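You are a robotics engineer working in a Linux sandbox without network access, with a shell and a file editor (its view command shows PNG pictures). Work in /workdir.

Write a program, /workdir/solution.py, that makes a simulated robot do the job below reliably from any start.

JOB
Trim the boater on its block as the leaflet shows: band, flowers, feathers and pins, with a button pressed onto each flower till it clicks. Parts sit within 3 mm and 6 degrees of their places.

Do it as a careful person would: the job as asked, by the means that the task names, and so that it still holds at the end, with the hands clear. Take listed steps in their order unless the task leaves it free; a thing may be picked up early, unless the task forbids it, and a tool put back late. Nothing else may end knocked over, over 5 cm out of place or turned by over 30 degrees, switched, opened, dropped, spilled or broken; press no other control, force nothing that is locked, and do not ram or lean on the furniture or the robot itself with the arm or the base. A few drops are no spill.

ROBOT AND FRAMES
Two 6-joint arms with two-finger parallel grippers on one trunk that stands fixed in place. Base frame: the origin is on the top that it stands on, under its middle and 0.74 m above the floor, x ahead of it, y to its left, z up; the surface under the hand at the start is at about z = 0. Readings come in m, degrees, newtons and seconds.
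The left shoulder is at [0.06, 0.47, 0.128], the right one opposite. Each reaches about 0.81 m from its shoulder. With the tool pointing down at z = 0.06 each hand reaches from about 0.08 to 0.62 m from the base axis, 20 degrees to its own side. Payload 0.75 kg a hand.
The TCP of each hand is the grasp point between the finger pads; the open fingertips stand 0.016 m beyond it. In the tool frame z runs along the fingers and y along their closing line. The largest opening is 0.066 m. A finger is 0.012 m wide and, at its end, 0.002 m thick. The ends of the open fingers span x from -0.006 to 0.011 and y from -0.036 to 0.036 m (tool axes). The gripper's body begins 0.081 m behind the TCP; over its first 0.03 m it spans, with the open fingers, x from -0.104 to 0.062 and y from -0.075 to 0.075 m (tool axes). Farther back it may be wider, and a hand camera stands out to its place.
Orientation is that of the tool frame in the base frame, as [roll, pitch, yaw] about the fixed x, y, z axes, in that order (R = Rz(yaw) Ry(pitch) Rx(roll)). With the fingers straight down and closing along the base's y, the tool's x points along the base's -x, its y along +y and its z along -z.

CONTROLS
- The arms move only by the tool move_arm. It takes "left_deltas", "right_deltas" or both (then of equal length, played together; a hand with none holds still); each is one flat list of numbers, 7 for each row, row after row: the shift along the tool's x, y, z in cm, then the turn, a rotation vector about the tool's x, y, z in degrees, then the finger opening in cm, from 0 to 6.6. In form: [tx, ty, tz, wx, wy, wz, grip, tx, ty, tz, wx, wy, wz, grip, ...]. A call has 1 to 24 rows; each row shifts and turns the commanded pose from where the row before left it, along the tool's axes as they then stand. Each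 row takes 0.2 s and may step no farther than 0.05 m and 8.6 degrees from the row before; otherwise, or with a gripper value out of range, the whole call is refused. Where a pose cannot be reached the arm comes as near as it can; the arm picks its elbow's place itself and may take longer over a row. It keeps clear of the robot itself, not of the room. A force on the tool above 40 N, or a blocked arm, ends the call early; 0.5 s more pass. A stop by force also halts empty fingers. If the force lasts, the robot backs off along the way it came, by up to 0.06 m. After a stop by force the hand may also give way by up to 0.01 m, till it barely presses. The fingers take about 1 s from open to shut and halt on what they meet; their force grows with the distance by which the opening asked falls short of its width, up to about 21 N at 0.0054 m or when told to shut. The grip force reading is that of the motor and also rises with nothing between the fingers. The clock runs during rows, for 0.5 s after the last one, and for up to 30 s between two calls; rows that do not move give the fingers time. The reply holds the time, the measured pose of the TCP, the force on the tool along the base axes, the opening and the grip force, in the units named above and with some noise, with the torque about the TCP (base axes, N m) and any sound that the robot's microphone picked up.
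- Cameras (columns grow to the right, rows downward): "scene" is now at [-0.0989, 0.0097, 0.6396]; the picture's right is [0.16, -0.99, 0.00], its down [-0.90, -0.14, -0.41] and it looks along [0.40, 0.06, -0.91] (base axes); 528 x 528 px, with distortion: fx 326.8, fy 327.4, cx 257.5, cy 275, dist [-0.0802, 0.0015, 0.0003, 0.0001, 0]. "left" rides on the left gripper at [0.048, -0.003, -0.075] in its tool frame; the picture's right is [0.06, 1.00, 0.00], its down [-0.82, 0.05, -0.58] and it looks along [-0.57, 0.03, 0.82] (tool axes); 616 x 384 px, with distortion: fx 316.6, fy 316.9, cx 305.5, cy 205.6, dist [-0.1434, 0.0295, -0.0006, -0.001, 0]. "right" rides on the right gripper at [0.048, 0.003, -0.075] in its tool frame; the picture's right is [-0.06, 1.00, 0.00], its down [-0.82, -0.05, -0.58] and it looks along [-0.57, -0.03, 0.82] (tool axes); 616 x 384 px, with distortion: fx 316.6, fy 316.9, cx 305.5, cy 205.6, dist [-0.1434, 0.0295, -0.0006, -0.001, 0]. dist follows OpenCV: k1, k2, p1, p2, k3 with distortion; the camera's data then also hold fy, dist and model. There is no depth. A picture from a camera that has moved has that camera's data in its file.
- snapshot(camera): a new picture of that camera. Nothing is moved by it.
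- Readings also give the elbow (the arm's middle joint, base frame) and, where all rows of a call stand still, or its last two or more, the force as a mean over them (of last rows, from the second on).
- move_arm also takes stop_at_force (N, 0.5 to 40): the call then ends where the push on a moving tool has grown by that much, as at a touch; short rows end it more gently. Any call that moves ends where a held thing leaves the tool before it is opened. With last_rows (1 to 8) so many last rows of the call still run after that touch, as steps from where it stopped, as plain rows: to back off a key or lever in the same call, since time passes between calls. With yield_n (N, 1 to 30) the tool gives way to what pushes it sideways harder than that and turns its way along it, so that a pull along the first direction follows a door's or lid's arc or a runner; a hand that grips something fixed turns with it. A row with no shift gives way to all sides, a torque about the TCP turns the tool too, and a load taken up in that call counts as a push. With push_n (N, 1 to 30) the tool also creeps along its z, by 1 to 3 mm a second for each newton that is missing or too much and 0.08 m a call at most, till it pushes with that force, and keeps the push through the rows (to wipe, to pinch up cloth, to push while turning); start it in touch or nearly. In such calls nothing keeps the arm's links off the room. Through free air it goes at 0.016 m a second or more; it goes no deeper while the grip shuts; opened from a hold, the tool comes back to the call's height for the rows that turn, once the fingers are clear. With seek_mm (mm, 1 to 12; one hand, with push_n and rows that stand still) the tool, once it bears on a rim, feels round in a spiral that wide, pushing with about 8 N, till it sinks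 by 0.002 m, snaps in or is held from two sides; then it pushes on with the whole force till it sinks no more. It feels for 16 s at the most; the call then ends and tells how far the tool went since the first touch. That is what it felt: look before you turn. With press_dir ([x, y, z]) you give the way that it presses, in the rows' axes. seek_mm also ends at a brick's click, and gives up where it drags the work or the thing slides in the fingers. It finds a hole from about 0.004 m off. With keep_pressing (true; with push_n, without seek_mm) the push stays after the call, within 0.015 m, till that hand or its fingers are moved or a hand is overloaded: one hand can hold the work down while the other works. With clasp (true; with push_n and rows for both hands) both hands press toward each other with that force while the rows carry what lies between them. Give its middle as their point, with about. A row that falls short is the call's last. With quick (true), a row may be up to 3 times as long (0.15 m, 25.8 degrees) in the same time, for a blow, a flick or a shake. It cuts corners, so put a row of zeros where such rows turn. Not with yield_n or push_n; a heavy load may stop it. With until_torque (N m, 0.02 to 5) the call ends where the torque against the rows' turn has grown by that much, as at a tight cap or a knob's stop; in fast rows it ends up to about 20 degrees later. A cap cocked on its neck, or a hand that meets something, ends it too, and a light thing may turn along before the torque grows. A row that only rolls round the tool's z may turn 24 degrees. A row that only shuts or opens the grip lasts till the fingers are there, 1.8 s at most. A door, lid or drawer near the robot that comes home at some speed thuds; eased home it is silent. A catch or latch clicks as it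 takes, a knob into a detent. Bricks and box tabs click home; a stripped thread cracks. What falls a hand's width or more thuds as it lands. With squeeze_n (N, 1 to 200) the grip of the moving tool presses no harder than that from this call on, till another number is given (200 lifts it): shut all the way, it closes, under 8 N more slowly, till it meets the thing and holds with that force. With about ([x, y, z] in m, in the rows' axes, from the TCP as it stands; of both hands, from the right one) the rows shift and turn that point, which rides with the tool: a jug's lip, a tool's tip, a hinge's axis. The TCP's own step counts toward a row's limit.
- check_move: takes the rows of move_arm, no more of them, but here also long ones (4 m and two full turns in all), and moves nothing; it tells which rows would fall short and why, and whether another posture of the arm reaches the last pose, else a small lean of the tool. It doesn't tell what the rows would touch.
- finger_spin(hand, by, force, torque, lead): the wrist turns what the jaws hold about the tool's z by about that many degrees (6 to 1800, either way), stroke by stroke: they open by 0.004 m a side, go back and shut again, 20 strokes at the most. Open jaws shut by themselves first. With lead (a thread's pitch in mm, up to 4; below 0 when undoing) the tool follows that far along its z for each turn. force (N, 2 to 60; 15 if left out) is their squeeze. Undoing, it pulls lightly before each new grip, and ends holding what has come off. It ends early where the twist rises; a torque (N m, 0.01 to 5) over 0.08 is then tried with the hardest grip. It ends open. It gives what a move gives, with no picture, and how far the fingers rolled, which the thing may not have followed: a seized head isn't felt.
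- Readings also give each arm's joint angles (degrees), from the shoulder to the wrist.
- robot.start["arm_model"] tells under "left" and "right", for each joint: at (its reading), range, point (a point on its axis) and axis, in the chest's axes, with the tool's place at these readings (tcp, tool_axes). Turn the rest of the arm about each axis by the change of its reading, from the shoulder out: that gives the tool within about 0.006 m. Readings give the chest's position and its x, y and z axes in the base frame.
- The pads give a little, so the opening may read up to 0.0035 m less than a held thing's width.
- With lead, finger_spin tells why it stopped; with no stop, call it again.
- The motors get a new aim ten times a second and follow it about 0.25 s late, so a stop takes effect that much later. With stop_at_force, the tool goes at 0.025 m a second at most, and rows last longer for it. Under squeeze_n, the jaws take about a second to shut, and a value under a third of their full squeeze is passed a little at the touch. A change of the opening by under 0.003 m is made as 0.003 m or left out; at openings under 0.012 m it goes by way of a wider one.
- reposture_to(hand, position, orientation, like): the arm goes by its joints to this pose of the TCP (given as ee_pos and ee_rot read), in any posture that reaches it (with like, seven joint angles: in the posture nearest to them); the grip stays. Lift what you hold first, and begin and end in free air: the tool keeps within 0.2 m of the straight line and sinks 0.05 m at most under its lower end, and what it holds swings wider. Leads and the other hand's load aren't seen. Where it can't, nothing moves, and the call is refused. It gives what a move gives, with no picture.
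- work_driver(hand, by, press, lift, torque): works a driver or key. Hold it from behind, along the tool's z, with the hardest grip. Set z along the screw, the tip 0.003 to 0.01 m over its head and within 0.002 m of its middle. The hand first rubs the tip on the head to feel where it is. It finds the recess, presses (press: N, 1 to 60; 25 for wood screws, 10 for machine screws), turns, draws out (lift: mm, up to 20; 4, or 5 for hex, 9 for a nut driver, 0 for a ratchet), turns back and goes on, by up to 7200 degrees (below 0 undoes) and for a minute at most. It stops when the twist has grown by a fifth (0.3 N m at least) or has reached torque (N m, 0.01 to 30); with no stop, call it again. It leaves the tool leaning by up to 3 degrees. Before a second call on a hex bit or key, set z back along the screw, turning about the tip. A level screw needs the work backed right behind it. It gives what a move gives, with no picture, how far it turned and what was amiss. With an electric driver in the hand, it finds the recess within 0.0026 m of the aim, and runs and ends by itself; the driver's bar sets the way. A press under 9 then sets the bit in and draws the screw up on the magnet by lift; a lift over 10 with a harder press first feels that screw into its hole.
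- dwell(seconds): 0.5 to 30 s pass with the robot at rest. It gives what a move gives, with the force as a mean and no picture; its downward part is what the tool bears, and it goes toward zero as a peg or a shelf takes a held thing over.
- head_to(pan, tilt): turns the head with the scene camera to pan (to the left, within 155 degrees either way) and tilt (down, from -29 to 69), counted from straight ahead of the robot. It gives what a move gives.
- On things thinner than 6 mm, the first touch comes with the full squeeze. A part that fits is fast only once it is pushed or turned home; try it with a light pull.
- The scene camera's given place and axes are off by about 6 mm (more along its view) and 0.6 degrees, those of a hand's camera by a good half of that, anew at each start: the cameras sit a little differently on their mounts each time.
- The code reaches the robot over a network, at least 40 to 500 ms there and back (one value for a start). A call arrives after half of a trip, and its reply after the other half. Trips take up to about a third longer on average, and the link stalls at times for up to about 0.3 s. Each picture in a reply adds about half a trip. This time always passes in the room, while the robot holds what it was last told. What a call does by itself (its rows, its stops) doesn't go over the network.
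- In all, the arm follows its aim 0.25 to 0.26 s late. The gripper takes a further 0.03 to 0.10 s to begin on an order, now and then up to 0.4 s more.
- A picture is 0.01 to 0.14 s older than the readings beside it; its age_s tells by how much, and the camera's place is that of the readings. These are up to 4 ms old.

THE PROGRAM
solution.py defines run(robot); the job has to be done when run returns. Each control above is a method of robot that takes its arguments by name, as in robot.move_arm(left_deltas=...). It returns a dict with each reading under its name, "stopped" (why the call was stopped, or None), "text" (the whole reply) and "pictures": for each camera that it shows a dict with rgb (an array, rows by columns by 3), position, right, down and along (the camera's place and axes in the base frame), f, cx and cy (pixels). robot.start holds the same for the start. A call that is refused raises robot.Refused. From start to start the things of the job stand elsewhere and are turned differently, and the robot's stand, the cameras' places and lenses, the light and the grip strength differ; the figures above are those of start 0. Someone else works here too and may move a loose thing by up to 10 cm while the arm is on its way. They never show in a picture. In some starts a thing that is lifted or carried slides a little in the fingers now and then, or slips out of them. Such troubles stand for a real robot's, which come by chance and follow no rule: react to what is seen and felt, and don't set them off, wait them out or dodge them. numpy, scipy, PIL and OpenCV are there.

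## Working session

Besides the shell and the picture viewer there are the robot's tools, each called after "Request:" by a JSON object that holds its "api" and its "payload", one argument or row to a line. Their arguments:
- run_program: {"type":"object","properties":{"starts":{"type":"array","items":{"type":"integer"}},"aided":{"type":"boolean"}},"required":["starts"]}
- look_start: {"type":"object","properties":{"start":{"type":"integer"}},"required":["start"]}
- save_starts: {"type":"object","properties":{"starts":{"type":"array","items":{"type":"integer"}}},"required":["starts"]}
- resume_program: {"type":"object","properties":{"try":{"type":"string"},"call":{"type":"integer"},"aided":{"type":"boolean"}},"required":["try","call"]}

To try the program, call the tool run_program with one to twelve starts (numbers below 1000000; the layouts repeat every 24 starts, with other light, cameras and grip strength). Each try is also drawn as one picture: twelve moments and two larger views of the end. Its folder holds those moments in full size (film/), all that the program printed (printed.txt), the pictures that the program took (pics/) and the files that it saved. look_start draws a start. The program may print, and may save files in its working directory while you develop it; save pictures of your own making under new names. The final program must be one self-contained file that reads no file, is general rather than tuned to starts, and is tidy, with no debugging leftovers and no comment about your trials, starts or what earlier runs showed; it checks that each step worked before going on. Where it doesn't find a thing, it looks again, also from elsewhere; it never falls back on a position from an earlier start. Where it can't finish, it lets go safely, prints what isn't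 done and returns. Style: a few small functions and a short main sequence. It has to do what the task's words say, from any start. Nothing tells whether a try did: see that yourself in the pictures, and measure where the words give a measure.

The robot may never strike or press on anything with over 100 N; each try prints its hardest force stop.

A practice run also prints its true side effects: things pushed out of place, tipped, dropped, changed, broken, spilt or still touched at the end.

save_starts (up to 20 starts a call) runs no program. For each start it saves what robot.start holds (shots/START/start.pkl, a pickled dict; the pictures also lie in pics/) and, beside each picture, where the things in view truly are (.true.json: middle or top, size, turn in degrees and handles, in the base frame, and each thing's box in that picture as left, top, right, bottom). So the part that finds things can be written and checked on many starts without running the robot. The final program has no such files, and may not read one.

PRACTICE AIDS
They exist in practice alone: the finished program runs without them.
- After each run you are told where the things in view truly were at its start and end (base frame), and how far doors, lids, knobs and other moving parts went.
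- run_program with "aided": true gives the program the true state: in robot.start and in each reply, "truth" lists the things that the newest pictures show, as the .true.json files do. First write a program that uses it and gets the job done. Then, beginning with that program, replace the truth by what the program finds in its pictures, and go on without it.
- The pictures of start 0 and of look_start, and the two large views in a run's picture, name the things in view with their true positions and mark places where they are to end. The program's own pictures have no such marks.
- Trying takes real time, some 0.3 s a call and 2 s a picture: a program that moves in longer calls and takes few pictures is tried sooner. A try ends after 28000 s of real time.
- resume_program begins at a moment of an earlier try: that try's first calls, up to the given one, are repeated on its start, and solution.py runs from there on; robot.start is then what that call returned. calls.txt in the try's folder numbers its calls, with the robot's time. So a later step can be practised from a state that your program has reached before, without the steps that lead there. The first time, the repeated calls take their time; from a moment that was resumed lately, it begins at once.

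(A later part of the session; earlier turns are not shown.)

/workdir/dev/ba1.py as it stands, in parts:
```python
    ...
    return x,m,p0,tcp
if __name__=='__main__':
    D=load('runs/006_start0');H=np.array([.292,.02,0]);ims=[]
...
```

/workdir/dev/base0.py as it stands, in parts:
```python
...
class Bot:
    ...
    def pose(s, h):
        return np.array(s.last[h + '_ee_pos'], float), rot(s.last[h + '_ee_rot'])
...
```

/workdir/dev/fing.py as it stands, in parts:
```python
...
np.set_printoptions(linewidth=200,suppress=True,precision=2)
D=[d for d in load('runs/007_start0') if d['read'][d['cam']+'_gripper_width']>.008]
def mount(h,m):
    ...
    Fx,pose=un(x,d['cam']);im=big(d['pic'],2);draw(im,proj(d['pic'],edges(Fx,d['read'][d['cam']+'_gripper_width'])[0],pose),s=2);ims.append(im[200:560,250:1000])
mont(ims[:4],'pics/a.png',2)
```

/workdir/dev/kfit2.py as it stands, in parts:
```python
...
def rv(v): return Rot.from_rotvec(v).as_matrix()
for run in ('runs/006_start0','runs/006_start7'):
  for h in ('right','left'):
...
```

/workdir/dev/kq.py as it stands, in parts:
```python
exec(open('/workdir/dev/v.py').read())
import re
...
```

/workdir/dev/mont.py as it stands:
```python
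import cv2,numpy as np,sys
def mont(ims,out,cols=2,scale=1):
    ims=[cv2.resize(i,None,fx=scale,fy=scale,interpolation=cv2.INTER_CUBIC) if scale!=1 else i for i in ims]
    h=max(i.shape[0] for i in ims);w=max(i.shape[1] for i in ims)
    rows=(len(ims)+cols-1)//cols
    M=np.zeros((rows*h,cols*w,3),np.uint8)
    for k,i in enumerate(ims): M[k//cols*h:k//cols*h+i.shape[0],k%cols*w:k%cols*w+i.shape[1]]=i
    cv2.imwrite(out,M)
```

```bash
mkdir -p /workdir/src; cd /workdir; cat > src/a_geom.py <<'EOF'
"""Trim a boater as its leaflet shows: band, flowers, press buttons, pins, feathers.

Lengths are in millimetres, angles in degrees, poses are 4 x 4 matrices. The arms' readings
are some degrees off, so every picture is used to refine one joint estimate of the arms' errors
and of the parts' poses, by laying the parts' known outlines on the edges in the picture.
"""
from collections import namedtuple

import cv2
import numpy as np
from scipy.spatial.transform import Rotation

norm = np.linalg.norm
inv = np.linalg.inv


# ---------------------------------------------------------------- geometry

def shift(x=0.0, y=0.0, z=0.0):
    T = np.eye(4)
    T[:3, 3] = x, y, z
    return T


def turn(axis, degrees):
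    """Rotation about 'x', 'y' or 'z'; an array of angles gives a stack of poses."""
    i, j = {'x': (1, 2), 'y': (2, 0), 'z': (0, 1)}[axis]
    a = np.radians(degrees)
    T = np.tile(np.eye(4), np.shape(a) + (1, 1))
    T[..., i, i] = T[..., j, j] = np.cos(a)
    T[..., j, i], T[..., i, j] = np.sin(a), -np.sin(a)
    return T


def from_step(step):
    """Pose from a shift and a rotation vector."""
    T = shift(*step[:3])
    T[:3, :3] = cv2.Rodrigues(np.radians(step[3:]).astype(float))[0]
    return T


def to_step(T):
    return np.r_[T[:3, 3], Rotation.from_matrix(T[:3, :3]).as_rotvec(degrees=True)]


def apply(T, points):
    return np.asarray(points) @ np.swapaxes(T[..., :3, :3], -1, -2) + T[..., None, :3, 3]


def place(T):
    return T[..., :3, 3]


def heading(T):
    return np.degrees(np.arctan2(T[1, 0], T[0, 0]))


def wrap(angle, period=360):
    return (angle + period / 2) % period - period / 2


def hand_pose(point, yaw, tilt=0.0, roll=0.0):
    """Fingers down, then swung by tilt toward yaw; at roll 0 the camera trails behind them."""
    return shift(*point) @ turn('z', yaw) @ turn('y', 180 - tilt) @ turn('z', roll)


# ---------------------------------------------------------------- kinematics

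SIDE = {'left': 1, 'right': -1}
JOINT_RANGE = np.array([[-170, 170], [-100, 66], [18, 172], [-170, 170], [12, 122], [-170, 170]])
UPPER_ARM, FOREARM, HAND = np.hypot(59.5, 300), 300.0, 200.0


def shoulder(side):
    return shift(60, 470 * SIDE[side], 128)


def links(side, q):
    """Poses of elbow and tool for one set of joint angles or a stack of them."""
    q = np.asarray(q).T
    elbow = (shoulder(side) @ turn('z', q[0]) @ turn('y', q[1]) @ shift(59.5, 0, 300)
             @ turn('y', q[2] - 90))
    wrist = elbow @ shift(FOREARM) @ turn('x', q[3]) @ turn('y', q[4]) @ turn('x', q[5])
    return elbow, wrist @ shift(HAND) @ turn('y', 90)


def joints(side, T):
    """Joint angles for a tool pose; out of reach they are those of the stretched arm."""
    w = place(T) - HAND * T[:3, 2] - place(shoulder(side))
    d, a, b = norm(w), UPPER_ARM, FOREARM
    at_shoulder, at_elbow = np.degrees(np.arccos(np.clip(
        [(a * a + d * d - b * b) / (2 * a * d), (a * a + b * b - d * d) / (2 * a * b)], -1, 1)))
    waist = np.degrees(np.arctan2(w[1], w[0]))
    lift = 78.78 - np.degrees(np.arcsin(w[2] / d)) - at_shoulder
    bend = 191.22 - at_elbow
    M = turn('y', 90 - lift - bend) @ turn('z', -waist) @ T @ turn('y', -90)
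    wrist = np.arctan2([M[1, 0], np.hypot(M[1, 0], M[2, 0]), M[0, 1]], [-M[2, 0], M[0, 0], M[0, 2]])
    return np.r_[waist, lift, bend, np.degrees(wrist)]


def joint_margin(q):
    return np.minimum(q - JOINT_RANGE[:, 0], JOINT_RANGE[:, 1] - q).min()


EOF
cat > src/b_vision.py <<'EOF'
# ---------------------------------------------------------------- estimation

class Belief:
    """A joint Gaussian over named blocks of small corrections."""

    def __init__(self):
        self.mean, self.cov, self.slots = np.zeros(0), np.zeros((0, 0)), {}

    def __getitem__(self, name):
        return self.mean[self.slots[name]]

    def fade(self, name, sigma, keep=0.0):
        """Add a block, or let it drift: it keeps that share and tends to a spread of sigma."""
        if name not in self.slots:
            self.slots[name] = np.arange(len(sigma)) + len(self.mean)
            self.mean, self.cov = np.pad(self.mean, (0, len(sigma))), np.pad(self.cov, (0, len(sigma)))
        k = self.slots[name]
        self.mean[k] *= keep
        self.cov[k] *= keep
        self.cov[:, k] *= keep
        self.cov[k, k] += np.square(sigma) * (1 - keep * keep)

    def loosen(self, name, sigma):
        k = self.slots[name]
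        self.cov[k, k] += np.square(sigma)

    def slope(self, pose):
        """pose() and its derivative by every correction, as steps in its own frame."""
        T, J = pose(), np.zeros((6, len(self.mean)))
        back = inv(T)
        for k in range(len(self.mean)):
            self.mean[k] += 1e-3
            D = back @ pose()
            self.mean[k] -= 1e-3
            J[:, k] = np.r_[place(D), np.degrees([D[2, 1], D[0, 2], D[1, 0]])] / 1e-3
        return T, J


class View:
    """A picture, with a function that gives its camera's believed pose."""

    def __init__(self, picture, pose, covers=()):
        self.rgb, self.pose, self.covers = picture['rgb'].astype(np.float32), pose, covers
        self.focus = np.array([picture['f'], picture.get('fy', picture['f'])])
        self.middle = np.array([picture['cx'], picture['cy']])
        self.dist = np.array(picture.get('dist', np.zeros(5)), float)
        self.size = np.array(self.rgb.shape[1::-1])

    def pixels(self, points):
        """Pixels of points that are given in the camera's frame."""
        xy = np.clip(points[..., :2] / np.maximum(points[..., 2:], 1), -1.6, 1.6)
        k1, k2, p1, p2 = self.dist[:4]
        r2 = (xy * xy).sum(-1, keepdims=True)
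        xy = xy * (1 + k1 * r2 + k2 * r2 * r2 + 2 * (xy @ [p2, p1])[..., None]) + r2 * [p2, p1]
        return xy * self.focus + self.middle

    def project(self, points):
        return self.pixels(apply(inv(self.pose()), points))

    def on_plane(self, pixels, height):
        """The points at that height which show at these pixels."""
        xy = (np.reshape(pixels, (-1, 1, 2)) - self.middle) / self.focus
        xy = cv2.undistortPoints(xy, np.eye(3), self.dist)[:, 0]
        T = self.pose()
        rays = np.c_[xy, np.ones(len(xy))] @ T[:3, :3].T
        return place(T) + rays * (height - T[2, 3]) / np.minimum(rays[:, 2:], -1e-3)

    def colours(self, pixels):
        p = pixels.astype(np.float32)
        return cv2.remap(self.rgb, p[..., 0], p[..., 1], cv2.INTER_LINEAR, borderMode=cv2.BORDER_REPLICATE)


# A shape is a list of layers, the foremost first. A layer is the union of convex pieces (point
# clouds) or, if it is a hole, what they have in common. tint is the colour direction in which
# its inside outshines its outside, or ANY, or HIDES for a layer that only covers those behind.
Layer = namedtuple('Layer', 'tint pieces hole', defaults=[False])
Outline = namedtuple('Outline', 'points normals tints layers')
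ANY, HIDES = (0, 0, 0), None


def silhouette(piece):
    """Corners of a convex piece's silhouette (camera frame) and its sides' outward normals."""
    piece = piece[piece[:, 2] > 10]
    xy = (piece[:, :2] / piece[:, 2:]).astype(np.float32)
    order = cv2.convexHull(xy, returnPoints=False)[:, 0] if len(xy) > 2 else []
    if len(order) < 3:
        return None
    corners = piece[np.r_[order, order[0]]]
    flat = corners[:, :2] / corners[:, 2:]
    sides = np.diff(flat, axis=0)
    lengths = norm(sides, axis=1) + 1e-12
    return corners, flat, sides[:, ::-1] * [1, -1] / lengths[:, None], lengths


def outside(hull, points):
    """How far points lie outside a silhouette, in focal lengths."""
    _, flat, normals, _ = hull
    return (points[:, :2] / points[:, 2:] @ normals.T - (flat[:-1] * normals).sum(1)).max(1)


def outline(view, shape, T):
    """Points along the visible edges of a shape that has the pose T in the camera's frame."""
    pixel = 1 / view.focus[0]
    front = [h for h in map(silhouette, view.covers) if h] if shape[0].tint is not HIDES or shape[0].pieces else []
    found = []
    for number, layer in enumerate(shape):
        hulls = [h for h in (silhouette(apply(T, p)) for p in layer.pieces) if h]
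        for hull in hulls if layer.tint is not HIDES else ():
            corners, _, normals, lengths = hull
            arc = np.r_[0, np.cumsum(lengths)]
            count = int(np.clip(arc[-1] / (4 * pixel), 10, 130))
            along = np.interp((np.arange(count) + 0.5) / count * arc[-1], arc, np.arange(len(arc)))
            k = along.astype(int)
            points = corners[k] + (along - k)[:, None] * (corners[k + 1] - corners[k])
            seen = (abs(view.pixels(points) - view.size / 2) < view.size / 2 - 4).all(1)
            for other in front:
                seen &= outside(other, points) > 2.5 * pixel
            for other in hulls:
                if other is not hull:
                    seen &= outside(other, points) * (-1 if layer.hole else 1) > 0.5 * pixel
            found.append((points[seen], normals[k][seen], np.tile(layer.tint, (seen.sum(), 1)),
                          np.full(seen.sum(), number)))
        front += [] if layer.hole else hulls
    return Outline(*map(np.concatenate, zip(*found))) if found else Outline([], [], [], [])


def contrast(inside, beyond, tints):
    """Strength of the edges between these colours, relative to their brightness."""
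    step = inside - beyond
    signed = (step * tints).sum(-1)
    strength = np.where(tints.any(-1), signed, norm(step, axis=-1) / np.sqrt(3))
    return strength / (20 + (inside + beyond).mean(-1) / 2)


def edge_offsets(view, edges, reach):
    """Distance along each normal to the best edge within reach pixels, and its strength."""
    steps = np.arange(-reach - 1.5, reach + 1.6, 0.5)
    across = view.pixels(edges.points)[:, None] + steps[:, None] * edges.normals[:, None]
    sideways = edges.normals[:, None, ::-1] * [1, -1]
    profile = sum(view.colours(across + k * sideways) for k in (-1, 0, 1)) / 3
    mean = profile.mean(1, keepdims=True)
    half = (profile[:, :-4] - profile[:, 4:]) / 2
    strength, steps = contrast(mean + half, mean - half, edges.tints[:, None]), steps[2:-2]
    before, here, after = strength[:, :-2], strength[:, 1:-1], strength[:, 2:]
    peaks = np.where((here >= before) & (here > after), here, 0)
    best = np.arange(len(peaks)), np.argmax(peaks * np.exp(-(steps[1:-1] / reach) ** 2), 1)
    curve = np.minimum(before - 2 * here + after, -1e-9)[best]
    return steps[1:-1][best[1]] + np.clip(0.25 * (before - after)[best] / curve, -0.5, 0.5), peaks[best]


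def best_shift(view, edges, spread):
    """The shift in the picture, of that covariance, that puts an outline on the most edges."""
    reach = np.clip(3 * np.sqrt(np.diag(spread)), 2, 60)
    grid = np.stack(np.meshgrid(*(np.arange(-r, r + 1, 1.5) for r in reach)), -1).reshape(-1, 2)
    some = slice(None, None, 1 + len(edges.points) // 90)
    at, out = view.pixels(edges.points[some]) + grid[:, None], 1.5 * edges.normals[some]
    along = out[:, ::-1] * [1, -1]
    score = contrast(view.colours(at - out), view.colours(at + out), edges.tints[some])
    score -= contrast(view.colours(at - along), view.colours(at + along), np.zeros(3))
    score = np.clip(score / 0.25, -0.2, 1).mean(1)
    return grid[np.argmax(score - 0.006 * (grid @ inv(spread + np.eye(2)) * grid).sum(1))]


def pixel_slopes(view, points, T):
    """Derivatives of the points' pixels by a step of the pose T that carries them."""
    steps = [T @ from_step(1e-2 * unit) @ inv(T) for unit in np.eye(6)]
    return np.stack([view.pixels(apply(S, points)) - view.pixels(points) for S in steps], -1) / 1e-2


def fit(belief, view, shape, pose, least=0.5):
    """Lay a shape, believed at pose(), on the picture and return the share of its outline that
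    was found. The belief is updated only if that share is at least `least`."""
    def relative():
        return inv(view.pose()) @ pose()

    prior, share = belief.mean.copy(), 0.0
    for stage, reach in enumerate((None, 7, 5, 3.5, 2.5, 2, 2)):
        T, J = belief.slope(relative) if stage in (0, 3) else (relative(), J)
        edges = outline(view, shape, T)
        if len(edges.points) < 8:
            share = 0.0
            break
        slopes, spread = pixel_slopes(view, edges.points, T), J @ belief.cov @ J.T
        if reach is None:
            A = slopes.mean(0)
            W, miss = np.eye(2), best_shift(view, edges, A @ spread @ A.T)
        else:
            A = (edges.normals[:, :, None] * slopes).sum(1)
            reach = min(reach, 2 + 3 * np.sqrt((A @ spread * A).sum(1).max()))
            miss, strength = edge_offsets(view, edges, np.ceil(2 * reach) / 2)
            weight = np.clip(strength / 0.1 - 0.3, 0, 1) / (1 + (3 * miss / reach) ** 2) ** 2
            share = np.mean((strength > 0.05) & (abs(miss) < 1.2))
            W = np.diag(weight * min(1, 40 / len(miss)) / 0.4 ** 2)
            for number in set(edges.layers):    # blur makes a whole layer look a little fat or thin
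                w = W @ (edges.layers == number)
                W = W - np.outer(w, w) / (w[edges.layers == number].sum() + 1 / 0.3 ** 2)
        gain = belief.cov @ J.T @ inv(np.eye(6) + A.T @ W @ A @ spread) @ A.T @ W
        belief.mean = prior + gain @ (miss + A @ J @ (belief.mean - prior))
    if share < least:
        belief.mean = prior
    else:
        cov = belief.cov - gain @ A @ J @ belief.cov
        belief.cov = (cov + cov.T) / 2
    return share


EOF
cat > src/c_shapes.py <<'EOF'
# ---------------------------------------------------------------- shapes

def oval(a, b, z, x=0.0, y=0.0):
    t = np.linspace(0, 2 * np.pi, int(10 * np.sqrt(max(a, b))) + 4, endpoint=False)
    return np.c_[x + a * np.cos(t), y + b * np.sin(t), np.full(len(t), z)]


def lathe(*profile, x=0.0, y=0.0):
    """A round piece from pairs of radius and height."""
    return np.vstack([oval(r, r, z, x, y) for r, z in profile])


def ball(radius, z, height=None):
    t = np.linspace(-1.4, 1.4, 11)
    return lathe(*zip(radius * np.cos(t), z + (height or radius) * np.sin(t)))


BRIGHT, DARK, NOT_BLUE = (1 / 3,) * 3, (-1 / 3,) * 3, (0, 0, -1)
BRIM_TOP, CROWN_TOP, PEG_TOP = 27.2, 88.0, 46.5
PEGS = {'red': (-60.6, 88.3), 'yellow': (-95.7, 34.2), 'pink': (-95.7, -34.2), 'blue': (-60.6, -88.3)}
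CROWN = np.vstack([oval(68, 78, BRIM_TOP), oval(68, 78, CROWN_TOP)])


def peg_shape(colour):
    x, y = PEGS[colour]
    return lathe((2.4, BRIM_TOP), (2.4, PEG_TOP - 2.4), (1.7, PEG_TOP - 0.7), (0.3, PEG_TOP), x=x, y=y)


def hat_shape(bare=PEGS, covers=()):
    return [Layer(HIDES, [CROWN, *covers]), Layer(NOT_BLUE, [peg_shape(c) for c in bare]),
            Layer((1, 0, 0), [oval(125.1, 135, BRIM_TOP)])]


def finger_pieces(width):
    """The tips and the roots of both fingers, in the tool's frame."""
    tip = np.array([[13.9, 16.7, -16], [8.14, 0.13, 16.4], [-1.85, -0.12, 15.3], [-13.4, 3.1, -16]])
    root = np.array([tip[0], tip[3], [14, 0, -16], [18, 24, -30], [25, 26, -60], [25, 0, -60], [-24, 3, -45]])
    return [[(piece + [0, width / 2, 0]) * [1, sign, 1] for sign in (1, -1)] for piece in (tip, root)]


def finger_shape(width):
    tips, roots = finger_pieces(width)
    return [Layer(HIDES, []), Layer(HIDES, roots), Layer(DARK, tips)]


EOF
cat > dev/t1.py <<'EOF'
import sys,glob,pickle,json,time
sys.path.append('/workdir/dev')
from mont import mont
for f in sorted(glob.glob('/workdir/src/[abc]_*.py')): exec(compile(open(f).read(),f,'exec'))
np.set_printoptions(precision=2,suppress=True,linewidth=200)
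def load(d):
    fs=sorted(glob.glob(d+'/*.pkl'),key=lambda f:int(f.split('/')[-1].split('_')[0]))
    out=[]
    for f in fs:
        x=pickle.load(open(f,'rb'));x['cam']=f.split('_')[-1][:-4];x['file']=f;out.append(x)
    return out
def reading(r,h):
    T=shift(*np.array(r[h+'_ee_pos'])*1e3);T[:3,:3]=Rotation.from_euler('xyz',r[h+'_ee_rot'],degrees=True).as_matrix();return T
def mount(h): return shift(48,-3*SIDE[h],-74.7)@turn('z',90-3.45*SIDE[h])@turn('x',-35.1)
def big(view,s=1): return cv2.resize(view.rgb[:,:,::-1].astype(np.uint8),None,fx=s,fy=s,interpolation=cv2.INTER_CUBIC)
def dots(im,uv,col=(0,0,255),s=1,r=1):
    for u,v in np.reshape(uv,(-1,2)):
        if abs(u)<5000 and abs(v)<5000: cv2.circle(im,(int(((u+.5)*s-.5)*16),int(((v+.5)*s-.5)*16)),int(r*16),col,-1,cv2.LINE_AA,4)
def overlay(im,view,shape,T,s=1,r=1):
    e=outline(view,shape,inv(view.pose())@T)
    if len(e.points)==0: return
    m,st=edge_offsets(view,e,2);ok=(st>.05)&(abs(m)<1.2);uv=view.pixels(e.points)
    dots(im,uv[ok],(0,255,0),s,r);dots(im,uv[~ok],(0,0,255),s,r)
def calibrate(run,H,verbose=True):
    D=load(run);B=Belief();hat=shift(*H);views=[]
    for h in SIDE:
        B.fade(h,[2]*6+[8]*3+[3.5]*3+[.4]*3);B.fade(h+' play',[.5]*3+[.1]*3)
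    for i,d in enumerate(D):
        h=d['cam']
        if h=='scene': continue
        q=joints(h,reading(d['read'],h))
        B.fade(h+' play',[.5]*3+[.1]*3,0.2)
        def tool(h=h,q=q): e=B[h];return shift(*e[6:9])@links(h,q+e[:6])[1]@from_step(B[h+' play'])
        def m(h=h): return mount(h)@from_step(B[h][9:])
        w=d['read'][h+'_gripper_width']*1e3
        v=View(d['pic'],lambda:tool()@m(),[apply(inv(m()),p) for g in finger_pieces(w) for p in g])
        t=time.time();T0=tool();first=not any(x[0]==h for x in views)
        sf=fit(B,v,finger_shape(w),tool) if first else 0
        v.covers=[apply(inv(m()),p) for g in finger_pieces(w) for p in g]
        s=fit(B,v,hat_shape(),lambda:hat)
        if verbose: print(i,h,'%.2f %.2f'%(sf,s),to_step(inv(T0)@tool()),'%.2fs'%(time.time()-t))
        P=v.pose();v.pose=lambda P=P:P
        views.append((h,v,tool(),w,s))
    return B,views
if __name__=='__main__':
    B,V=calibrate('runs/006_start0',(292,20,0));print(B['left'],B['right'])
    ims=[]
    for h,v,T,w,s in V[0:2]+V[22:24]:
        im=big(v);overlay(im,v,hat_shape(),shift(292,20,0));overlay(im,v,finger_shape(w),T)
        for c in v.covers:
            cv2.polylines(im,[v.pixels(silhouette(c)[0]).astype(np.int32)],True,(255,128,0))
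        ims.append(im)
    mont(ims,'pics/a.png',2)
EOF
python3 dev/t1.py
```

```text
1 right 0.89 0.98 [-2.91 -0.12 -0.29  0.44 -0.59 -3.39] 0.15s
2 right 0.00 0.99 [-0.09 -0.5  -0.78  0.12 -0.16  0.08] 0.03s
3 right 0.00 0.99 [ 0.57  0.95  0.08 -0.29 -0.    0.03] 0.03s
4 right 0.00 0.98 [ 0.19 -0.21  0.01  0.06 -0.06  0.07] 0.03s
5 right 0.00 0.96 [-0.04  0.08  0.12 -0.07 -0.03 -0.02] 0.03s
6 right 0.00 0.95 [ 0.24 -0.33  0.07 -0.01  0.02  0.03] 0.03s
7 right 0.00 1.00 [0.1  0.11 0.12 0.   0.01 0.  ] 0.03s
8 right 0.00 1.00 [-0.22  0.43 -0.21 -0.01 -0.07  0.01] 0.03s
9 right 0.00 0.99 [ 0.05  0.29  0.4  -0.11  0.02 -0.02] 0.03s
10 right 0.00 0.99 [ 0.44 -0.19  0.02  0.04  0.03  0.01] 0.03s
11 right 0.00 0.99 [ 0.23 -0.13  0.12 -0.02  0.03 -0.  ] 0.03s
12 right 0.00 0.98 [-0.04 -0.18 -0.33  0.02 -0.04 -0.03] 0.03s
13 right 0.00 0.98 [ 0.2  -0.24  0.16  0.02  0.01 -0.02] 0.03s
14 right 0.00 0.95 [-0.21  0.09  0.12 -0.03 -0.04 -0.01] 0.03s
15 right 0.00 1.00 [-0.17  0.4  -0.03 -0.1  -0.04 -0.01] 0.03s
16 right 0.00 0.97 [ 0.24 -0.2   0.01  0.01 -0.    0.03] 0.03s
17 right 0.00 0.99 [ 0.2   0.    0.15  0.01  0.01 -0.02] 0.03s
18 right 0.00 0.96 [ 0.12 -0.42  0.12  0.04 -0.01 -0.  ] 0.03s
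19 right 0.00 1.00 [0.31 0.02 0.19 0.02 0.05 0.03] 0.03s
20 right 0.00 0.96 [ 0.23 -0.18  0.06  0.02  0.02 -0.02] 0.03s
21 right 0.00 1.00 [0.23 0.04 0.13 0.03 0.04 0.03] 0.03s
22 right 0.00 1.00 [-0.38  0.21 -0.19 -0.02 -0.05  0.01] 0.02s
23 left 0.78 1.00 [ 0.53  1.5  -0.58  1.17 -0.8  -0.3 ] 0.17s
24 left 0.00 1.00 [-0.15  0.05 -0.54  0.24  0.07 -0.16] 0.03s
25 left 0.00 0.99 [-0.29 -0.47  0.03  0.09  0.03 -0.  ] 0.03s
26 left 0.00 1.00 [-0.03 -0.12  0.13  0.06  0.05  0.01] 0.03s
27 left 0.00 1.00 [-0.08  0.66 -0.19 -0.07 -0.03  0.05] 0.03s
28 left 0.00 1.00 [ 0.15  0.51 -0.24 -0.    0.07 -0.  ] 0.03s
29 left 0.00 1.00 [ 0.02 -0.67 -0.26  0.05 -0.1   0.02] 0.03s
30 left 0.00 1.00 [-0.03  0.21 -0.22 -0.03 -0.01 -0.01] 0.03s
31 left 0.00 1.00 [ 0.32 -0.16  0.14  0.04  0.02 -0.  ] 0.03s
32 left 0.00 1.00 [-0.31  0.69 -0.37 -0.02  0.06  0.03] 0.03s
33 left 0.00 0.99 [ 0.02  0.1   0.12  0.02 -0.03 -0.01] 0.03s
34 left 0.00 1.00 [ 0.22  0.03 -0.06  0.01  0.04 -0.02] 0.03s
35 left 0.00 0.99 [-0.31  0.06  0.03  0.01 -0.03 -0.02] 0.03s
36 left 0.00 1.00 [-0.11  0.27 -0.6  -0.    0.02  0.06] 0.03s
37 left 0.00 1.00 [ 0.16 -0.03  0.31  0.08  0.01 -0.05] 0.03s
38 left 0.00 1.00 [ 0.22 -0.02  0.54  0.01 -0.01 -0.01] 0.03s
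39 left 0.00 1.00 [ 0.24  0.07  0.06  0.    0.03 -0.03] 0.03s
40 left 0.00 1.00 [ 0.48  0.26  0.43 -0.1   0.1   0.01] 0.03s
41 left 0.00 1.00 [-0.   -0.15  0.31  0.03  0.   -0.  ] 0.02s
42 left 0.00 1.00 [ 0.17  0.32  0.07 -0.04  0.03 -0.04] 0.03s
43 left 0.00 0.99 [-0.75 -0.39 -0.3   0.01 -0.09 -0.  ] 0.03s
44 left 0.00 1.00 [0.24 0.21 0.31 0.02 0.04 0.  ] 0.03s
45 left 0.00 1.00 [ 1.15 -0.35  0.02  0.07  0.06  0.04] 0.02s
46 left 0.00 1.00 [-0.03 -0.49 -0.34  0.04 -0.07  0.03] 0.03s
47 left 0.00 1.00 [-0.24 -0.17 -0.12 -0.   -0.04  0.01] 0.03s
48 left 0.00 1.00 [-0.53  0.4  -0.69 -0.12 -0.08  0.05] 0.02s
49 left 0.00 1.00 [ 0.12 -0.07  0.03 -0.02  0.03  0.06] 0.03s
50 left 0.00 1.00 [-0.53 -0.83 -1.38  0.13 -0.16  0.03] 0.03s
51 left 0.00 0.99 [ 0.41 -0.66  0.69  0.03  0.16 -0.02] 0.03s
52 right 0.00 0.00 [ 0.  0. -0. -0.  0. -0.] 0.01s
53 right 0.00 0.00 [ 0. -0.  0.  0.  0.  0.] 0.01s
[ 0.3  -0.49  0.13 -1.28  0.11  0.48  2.82  0.95 -1.15 -1.97  1.64  2.36  0.24 -0.23  0.19] [ 0.82 -0.01 -0.56 -1.62  0.69 -1.67  2.44  0.78 -1.44  2.65  4.03 -0.57 -0.04  0.54  0.59]
```

View /workdir/pics/a.png

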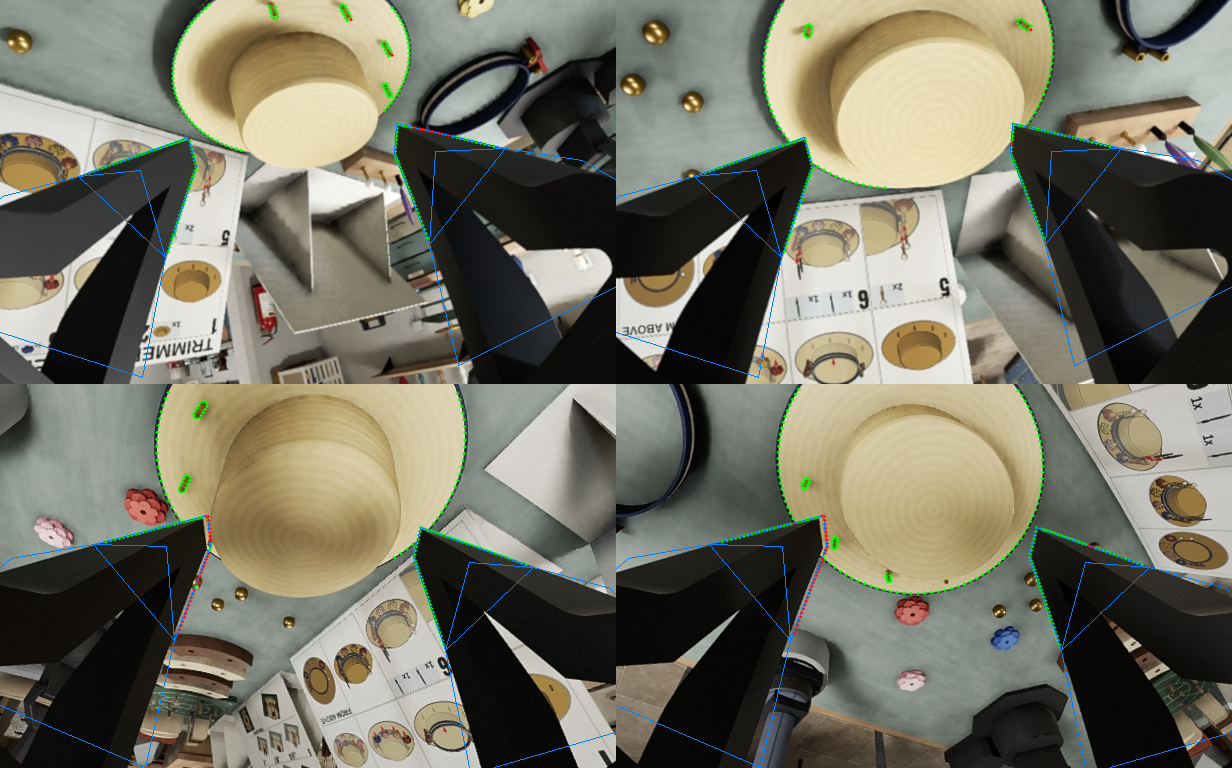

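```bash
cd /workdir; python3 - <<'EOF'
s=open('src/b_vision.py').read()
s=s.replace("(None, 7, 5, 3.5, 2.5, 2, 2)","(None, 10, 10, 7, 5, 3.5, 2.5, 2)").replace("(1 + (3 * miss / reach) ** 2) ** 2","(1 + (2 * miss / reach) ** 2) ** 2")
open('src/b_vision.py','w').write(s)
EOF
cat > dev/t2.py <<'EOF'
exec(open('/workdir/dev/t1.py').read().split("if __name__")[0])
from scipy.spatial import cKDTree
import copy
def views_of(run,B0,H):
    out=[]
    for d in load(run):
        h=d['cam']
        if h=='scene': out.append(None);continue
        B=copy.deepcopy(B0);q=joints(h,reading(d['read'],h));B.fade(h+' play',[.5]*3+[.1]*3,0)
        def tool(h=h,q=q): e=B[h];return shift(*e[6:9])@links(h,q+e[:6])[1]@from_step(B[h+' play'])
        def m(h=h): return mount(h)@from_step(B[h][9:])
        w=d['read'][h+'_gripper_width']*1e3
        v=View(d['pic'],lambda:tool()@m(),[apply(inv(m()),p) for g in finger_pieces(w) for p in g])
        fit(B,v,hat_shape(),lambda:shift(*H),.7)
        P=v.pose();v.pose=lambda P=P:P;out.append(v)
    return out
def shape_fit(items,G,free,reaches=(5,4,3,2,2,2),vs=(.6,.1),prior=3):
    """items: (view, f(G)->(shape,pose)); each item has its own small pose correction"""
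    X=[np.zeros(6) for _ in items];G0=dict(G)
    def rel(i,G,x):
        v,f=items[i];sh,T=f(G);return sh,inv(v.pose()@from_step(x))@T
    def res(i,G,x,M):
        v=items[i][0];e=outline(v,*rel(i,G,x));uv=v.pixels(e.points)
        k=cKDTree(np.c_[uv,e.layers*100,e.normals*6]).query(M[1])[1]
        return ((M[0]-uv[k])*e.normals[k]).sum(1)
    for reach in reaches:
        S=np.eye(len(free))/prior**2;b=np.array([(G0[k]-G[k])/prior**2 for k in free]);st=[];allr=[]
        for i,(v,f) in enumerate(items):
            e=outline(v,*rel(i,G,X[i]))
            if len(e.points)<5: st.append(None);continue
            m,s=edge_offsets(v,e,reach);uv=v.pixels(e.points)
            M=(uv+m[:,None]*e.normals,np.c_[uv,e.layers*100,e.normals*6])
            w=np.sqrt(np.clip(s/.1-.3,0,1))/(1+(2*m/reach)**2)/.5*np.sqrt(min(1,80/len(m)))
            r=res(i,G,X[i],M);allr.append(r[s>.05])
            cl=lambda a:np.clip(a,-12,12)
            Jx=np.array([cl((r-res(i,G,X[i]+.03*u,M))/.03) for u in np.eye(6)]).T*w[:,None]
            Jg=np.array([cl((r-res(i,{**G,k:G[k]+.05},X[i],M))/.05) for k in free]).T*w[:,None]
            Pi=np.diag(1/np.repeat(vs,3)**2);A=inv(Jx.T@Jx+Pi);Bm=Jx.T@Jg;g=Jx.T@(r*w)-Pi@X[i]
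            S+=Jg.T@Jg-Bm.T@A@Bm;b+=Jg.T@(r*w)-Bm.T@A@g;st.append((A,Bm,g))
        dg=np.linalg.solve(S,b)
        for k,d in zip(free,dg):G[k]+=d
        for i,s in enumerate(st):
            if s:X[i]=X[i]+s[0]@(s[2]-s[1]@dg)
    sd=np.sqrt(np.diag(inv(S)))
    print(' '.join(f'{k}={G[k]:.2f}({s:.2f})' for k,s in zip(free,sd)),'| med',np.median(abs(np.concatenate(allr))).round(2))
    return X
def show(items,G,X,out,s=2,cols=3,pad=15,size=420):
    ims=[]
    for (v,f),x in zip(items,X):
        sh,T=f(G);P=v.pose();T=P@inv(P@from_step(x))@T
        uv=v.pixels(outline(v,sh,inv(P)@T).points);lo=np.maximum(uv.min(0)-pad,0);hi=np.minimum(uv.max(0)+pad,v.size)
        k=int(np.ceil(size/(hi-lo).max()));im=big(v,k);overlay(im,v,sh,T,k,1.3)
        im=im[int(lo[1]*k):int(hi[1]*k),int(lo[0]*k):int(hi[0]*k)];z=size/max(im.shape[:2])
        ims.append(cv2.resize(im,None,fx=z,fy=z,interpolation=cv2.INTER_AREA))
    mont(ims,out,cols)
if __name__=='__main__':
    B,V=calibrate('runs/006_start0',(292,20,0),False);print(B['left'],B['right'])
    V6=[None]+[v[1] for v in V];V5=views_of('runs/005_start0',B,(292,20,0))
    for h,v,T,w,s in (V[0],V[22]):
        e=outline(v,finger_shape(w),inv(v.pose())@T);print(np.percentile(abs(edge_offsets(v,e,5)[0]),[50,90]))
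    G=dict(a=67,b=77,a2=67,b2=77,r=4,z=88,z2=84)
    def crown(G):
        return [Layer(ANY,[np.vstack([oval(G['a'],G['b'],27.2),oval(G['a2'],G['b2'],G['z']-G['r']),oval(G['a2']-.3*G['r'],G['b2']-.3*G['r'],G['z']-.3*G['r']),oval(G['a2']-G['r'],G['b2']-G['r'],G['z'])])])],shift(292,20,0)
    it=[(v,crown) for v in V6[1:52:2]]+[(V5[10],crown),(V5[11],crown)]
    X=shape_fit(it,G,['a','b','a2','b2','r'],vs=(.2,.03));show(it[-4:],G,X[-4:],'pics/a.png',cols=2,size=600)
EOF
python3 dev/t2.py
```

```text
[ 0.34 -0.47  0.2  -1.25 -0.02  0.23  1.75  1.07  0.48 -1.07  1.39  3.62  0.29 -0.44  0.4 ] [ 0.81 -0.01 -0.57 -1.61  0.68 -1.68  2.41  0.75 -1.49  2.65  4.03 -0.58 -0.04  0.54  0.59]
[0.11 1.74]
[0.19 0.35]
a=70.14(0.05) b=79.89(0.05) a2=63.69(0.12) b2=74.47(0.12) r=-2.03(0.11) | med 0.3
```

View /workdir/pics/a.png

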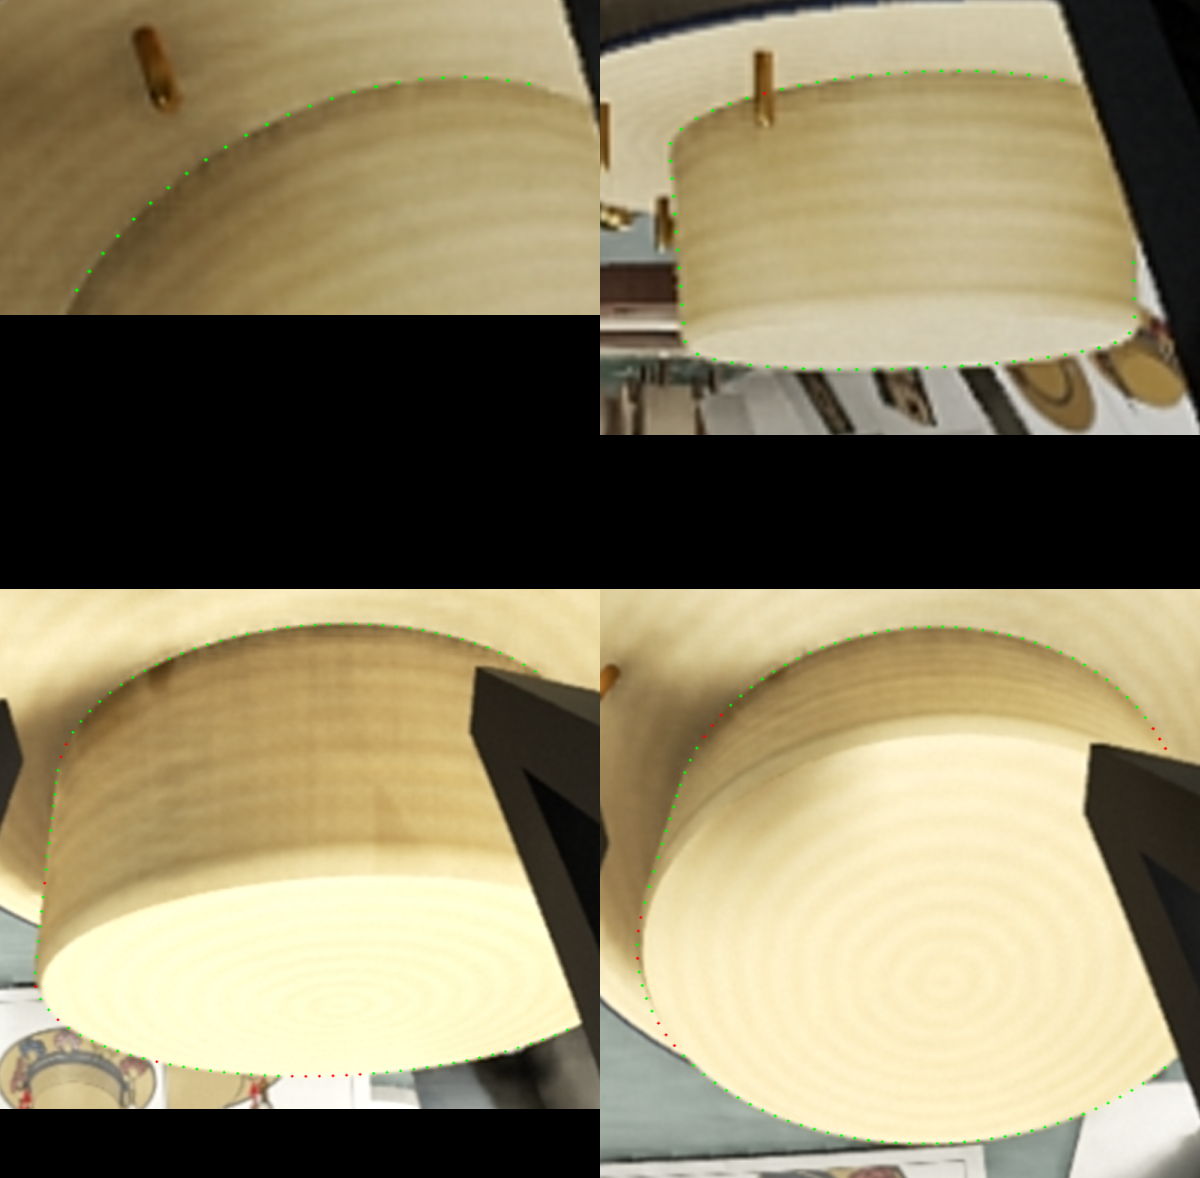

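```bash
cd /workdir; cat > dev/t3.py <<'EOF'
exec(open('/workdir/dev/t2.py').read().split("if __name__=='__main__':\n    B,V")[0])
B,V=calibrate('runs/006_start0',(292,20,0),False)
V6=[None]+[v[1] for v in V];V5=views_of('runs/005_start0',B,(292,20,0))
def box(x,y,z): return np.array([[a,b,c] for a in x for b in y for c in z],float)
G=dict(x=165,y=279,yaw=-178,a=84,b=74,ai=80.5,bi=70.5,h=26,tx=96,tx2=96,ty=18,tr=5.5,ti=3.6,th=26,ab=84,bb=74,aib=80.5,bib=70.5)
def band(G):
    tubes=[(x,s*G['ty']) for x in (G['tx'],-G['tx2']) for s in (1,-1)]
    return [Layer(DARK,[oval(G['ti'],G['ti'],G['th'],*t) for t in tubes]),
            Layer(ANY,[oval(G['tr'],G['tr'],G['th'],*t) for t in tubes]),
            Layer(HIDES,[box((84,108),(-33,33),(0,26)),box((-102,-82),(12,24),(0,26)),box((-102,-82),(-12,-24),(0,26))]),
            Layer(BRIGHT,[oval(G['ai'],G['bi'],G['h']),oval(G['aib'],G['bib'],0)],True),
            Layer(DARK,[np.vstack([oval(G['a'],G['b'],G['h']),oval(G['ab'],G['bb'],0)])])],shift(G['x'],G['y'])@turn('z',G['yaw'])
it=[(v,band) for v in V6[45:52]+V5[12:17]]
X=shape_fit(it,G,list(G),reaches=(7,6,5,4,3,2,2,2),vs=(1.5,.25));show(it[3:],G,X[3:],'pics/a.png',cols=3,size=500)
EOF
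python3 dev/t3.py
```

```text
x=166.98(0.37) y=278.43(0.40) yaw=-178.16(0.07) a=84.49(0.13) b=74.57(0.12) ai=84.23(0.18) bi=71.18(0.24) h=25.56(0.13) tx=95.63(0.16) tx2=94.77(0.16) ty=18.99(0.05) tr=4.85(0.02) ti=3.67(0.02) th=25.62(0.18) ab=84.22(0.19) bb=74.61(0.16) aib=81.89(0.12) bib=71.69(0.11) | med 0.15
```

View /workdir/pics/a.png

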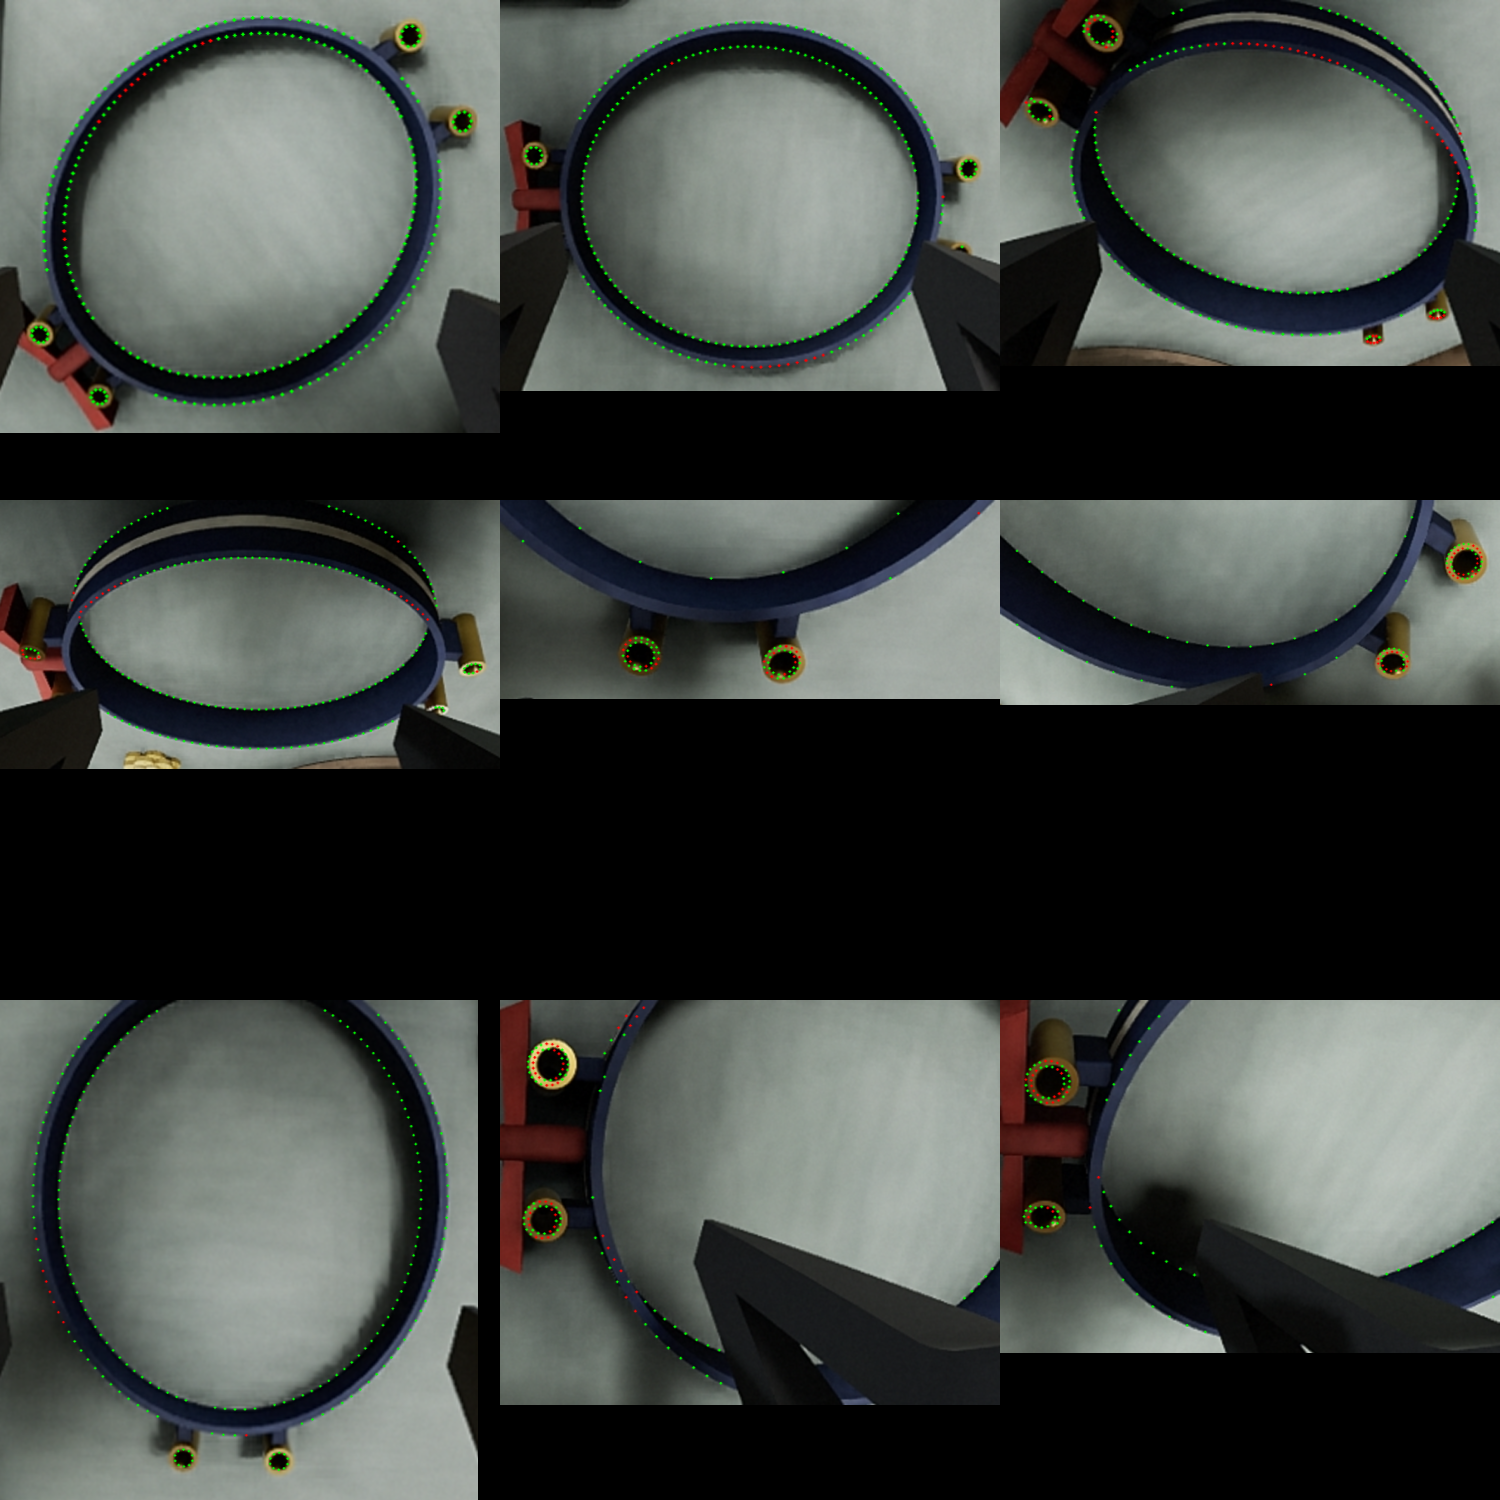

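```bash
cd /workdir; cat > dev/t3.py <<'EOF'
exec(open('/workdir/dev/t2.py').read().split("if __name__=='__main__':\n    B,V")[0])
B,V=calibrate('runs/006_start0',(292,20,0),False)
V6=[None]+[v[1] for v in V];V5=views_of('runs/005_start0',B,(292,20,0))
def box(x,y,z): return np.array([[a,b,c] for a in x for b in y for c in z],float)
G=dict(x=166.5,y=278.5,yaw=-178.2,a=84.5,b=74.5,w=3,h=26,tx=95.2,ty=19,tr=5.8,ti=3.6,th=26)
def band(G):
    tubes=[(x,s*G['ty']) for x in (G['tx'],-G['tx']) for s in (1,-1)];ai,bi=G['a']-G['w'],G['b']-G['w']
    return [Layer(DARK,[oval(G['ti'],G['ti'],G['th'],*t) for t in tubes]),
            Layer(ANY,[oval(G['tr'],G['tr'],G['th'],*t) for t in tubes]),
            Layer(HIDES,[box((84,108),(-33,33),(0,26)),box((-102,-82),(12,24),(0,26)),box((-102,-82),(-12,-24),(0,26))]),
            Layer(BRIGHT,[oval(ai,bi,G['h']),oval(ai,bi,0)],True),
            Layer(DARK,[np.vstack([oval(G['a'],G['b'],G['h']),oval(G['a'],G['b'],0)])])],shift(G['x'],G['y'])@turn('z',G['yaw'])
it=[(v,band) for v in V6[45:52]+V5[12:17]]
X=shape_fit(it,G,list(G),reaches=(3,3,2,2,2,2),vs=(1.5,.25))
G=dict(x=196,y=-249,yaw=85,hr=2.9,z3=11,c3=9.3,r3=5,z2=7.5,c2=12.5,r2=7.5,z1=4,c1=15,r1=8)
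def flower(G):
    L=[Layer(DARK,[oval(G['hr'],G['hr'],G['z3'])])]
    for k,ph in ((3,0),(2,30),(1,0)):
        c,r,z=G[f'c{k}'],G[f'r{k}'],G[f'z{k}'];a=np.radians(np.arange(0,360,60)+ph)
        L.append(Layer(ANY,[oval(r,r,z,c*np.cos(t),c*np.sin(t)) for t in a]+[oval(c*.85,c*.85,z)]))
    return L,shift(G['x'],G['y'])@turn('z',G['yaw'])
it=[(v,flower) for v in V5[7:10]]
X=shape_fit(it,G,list(G),reaches=(7,6,5,4,3,3,2,2,2,2),vs=(.6,.1));show(it,G,X,'pics/a.png',cols=3,size=500)
G=dict(x=379,y=-230,r0=9,r1=9,z1=8,r2=7.5,z2=11.5,r3=4,z3=13.5)
def button(G): return [Layer(ANY,[lathe((G['r0'],0),(G['r1'],G['z1']),(G['r2'],G['z2']),(G['r3'],G['z3']),(.5,14))])],shift(G['x'],G['y'])
it=[(v,button) for v in V5[4:7]]
X=shape_fit(it,G,['x','y','r0','r1','r2','r3'],reaches=(7,6,5,4,3,3,2,2,2,2),vs=(.6,.1));show(it,G,X,'pics/b.png',cols=3,size=500)
mont([cv2.imread('pics/a.png'),cv2.imread('pics/b.png')],'pics/a.png',1)
EOF
python3 dev/t3.py
```

```text
x=166.15(0.29) y=278.71(0.15) yaw=-178.20(0.08) a=84.78(0.09) b=74.62(0.10) w=2.84(0.06) h=25.28(0.13) tx=95.13(0.12) ty=19.07(0.04) tr=5.57(0.02) ti=3.76(0.02) th=25.92(0.15) | med 0.14
x=197.35(0.26) y=-248.94(0.19) yaw=85.13(0.12) hr=3.11(0.06) z3=13.24(0.33) c3=10.23(0.08) r3=5.63(0.03) z2=8.49(0.37) c2=14.02(0.11) r2=8.17(0.07) z1=4.40(0.34) c1=15.42(0.20) r1=8.64(0.17) | med 0.28
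x=379.22(0.40) y=-228.70(0.37) r0=7.34(0.13) r1=8.61(0.11) r2=8.79(0.03) r3=4.00(3.00) | med 0.44
```

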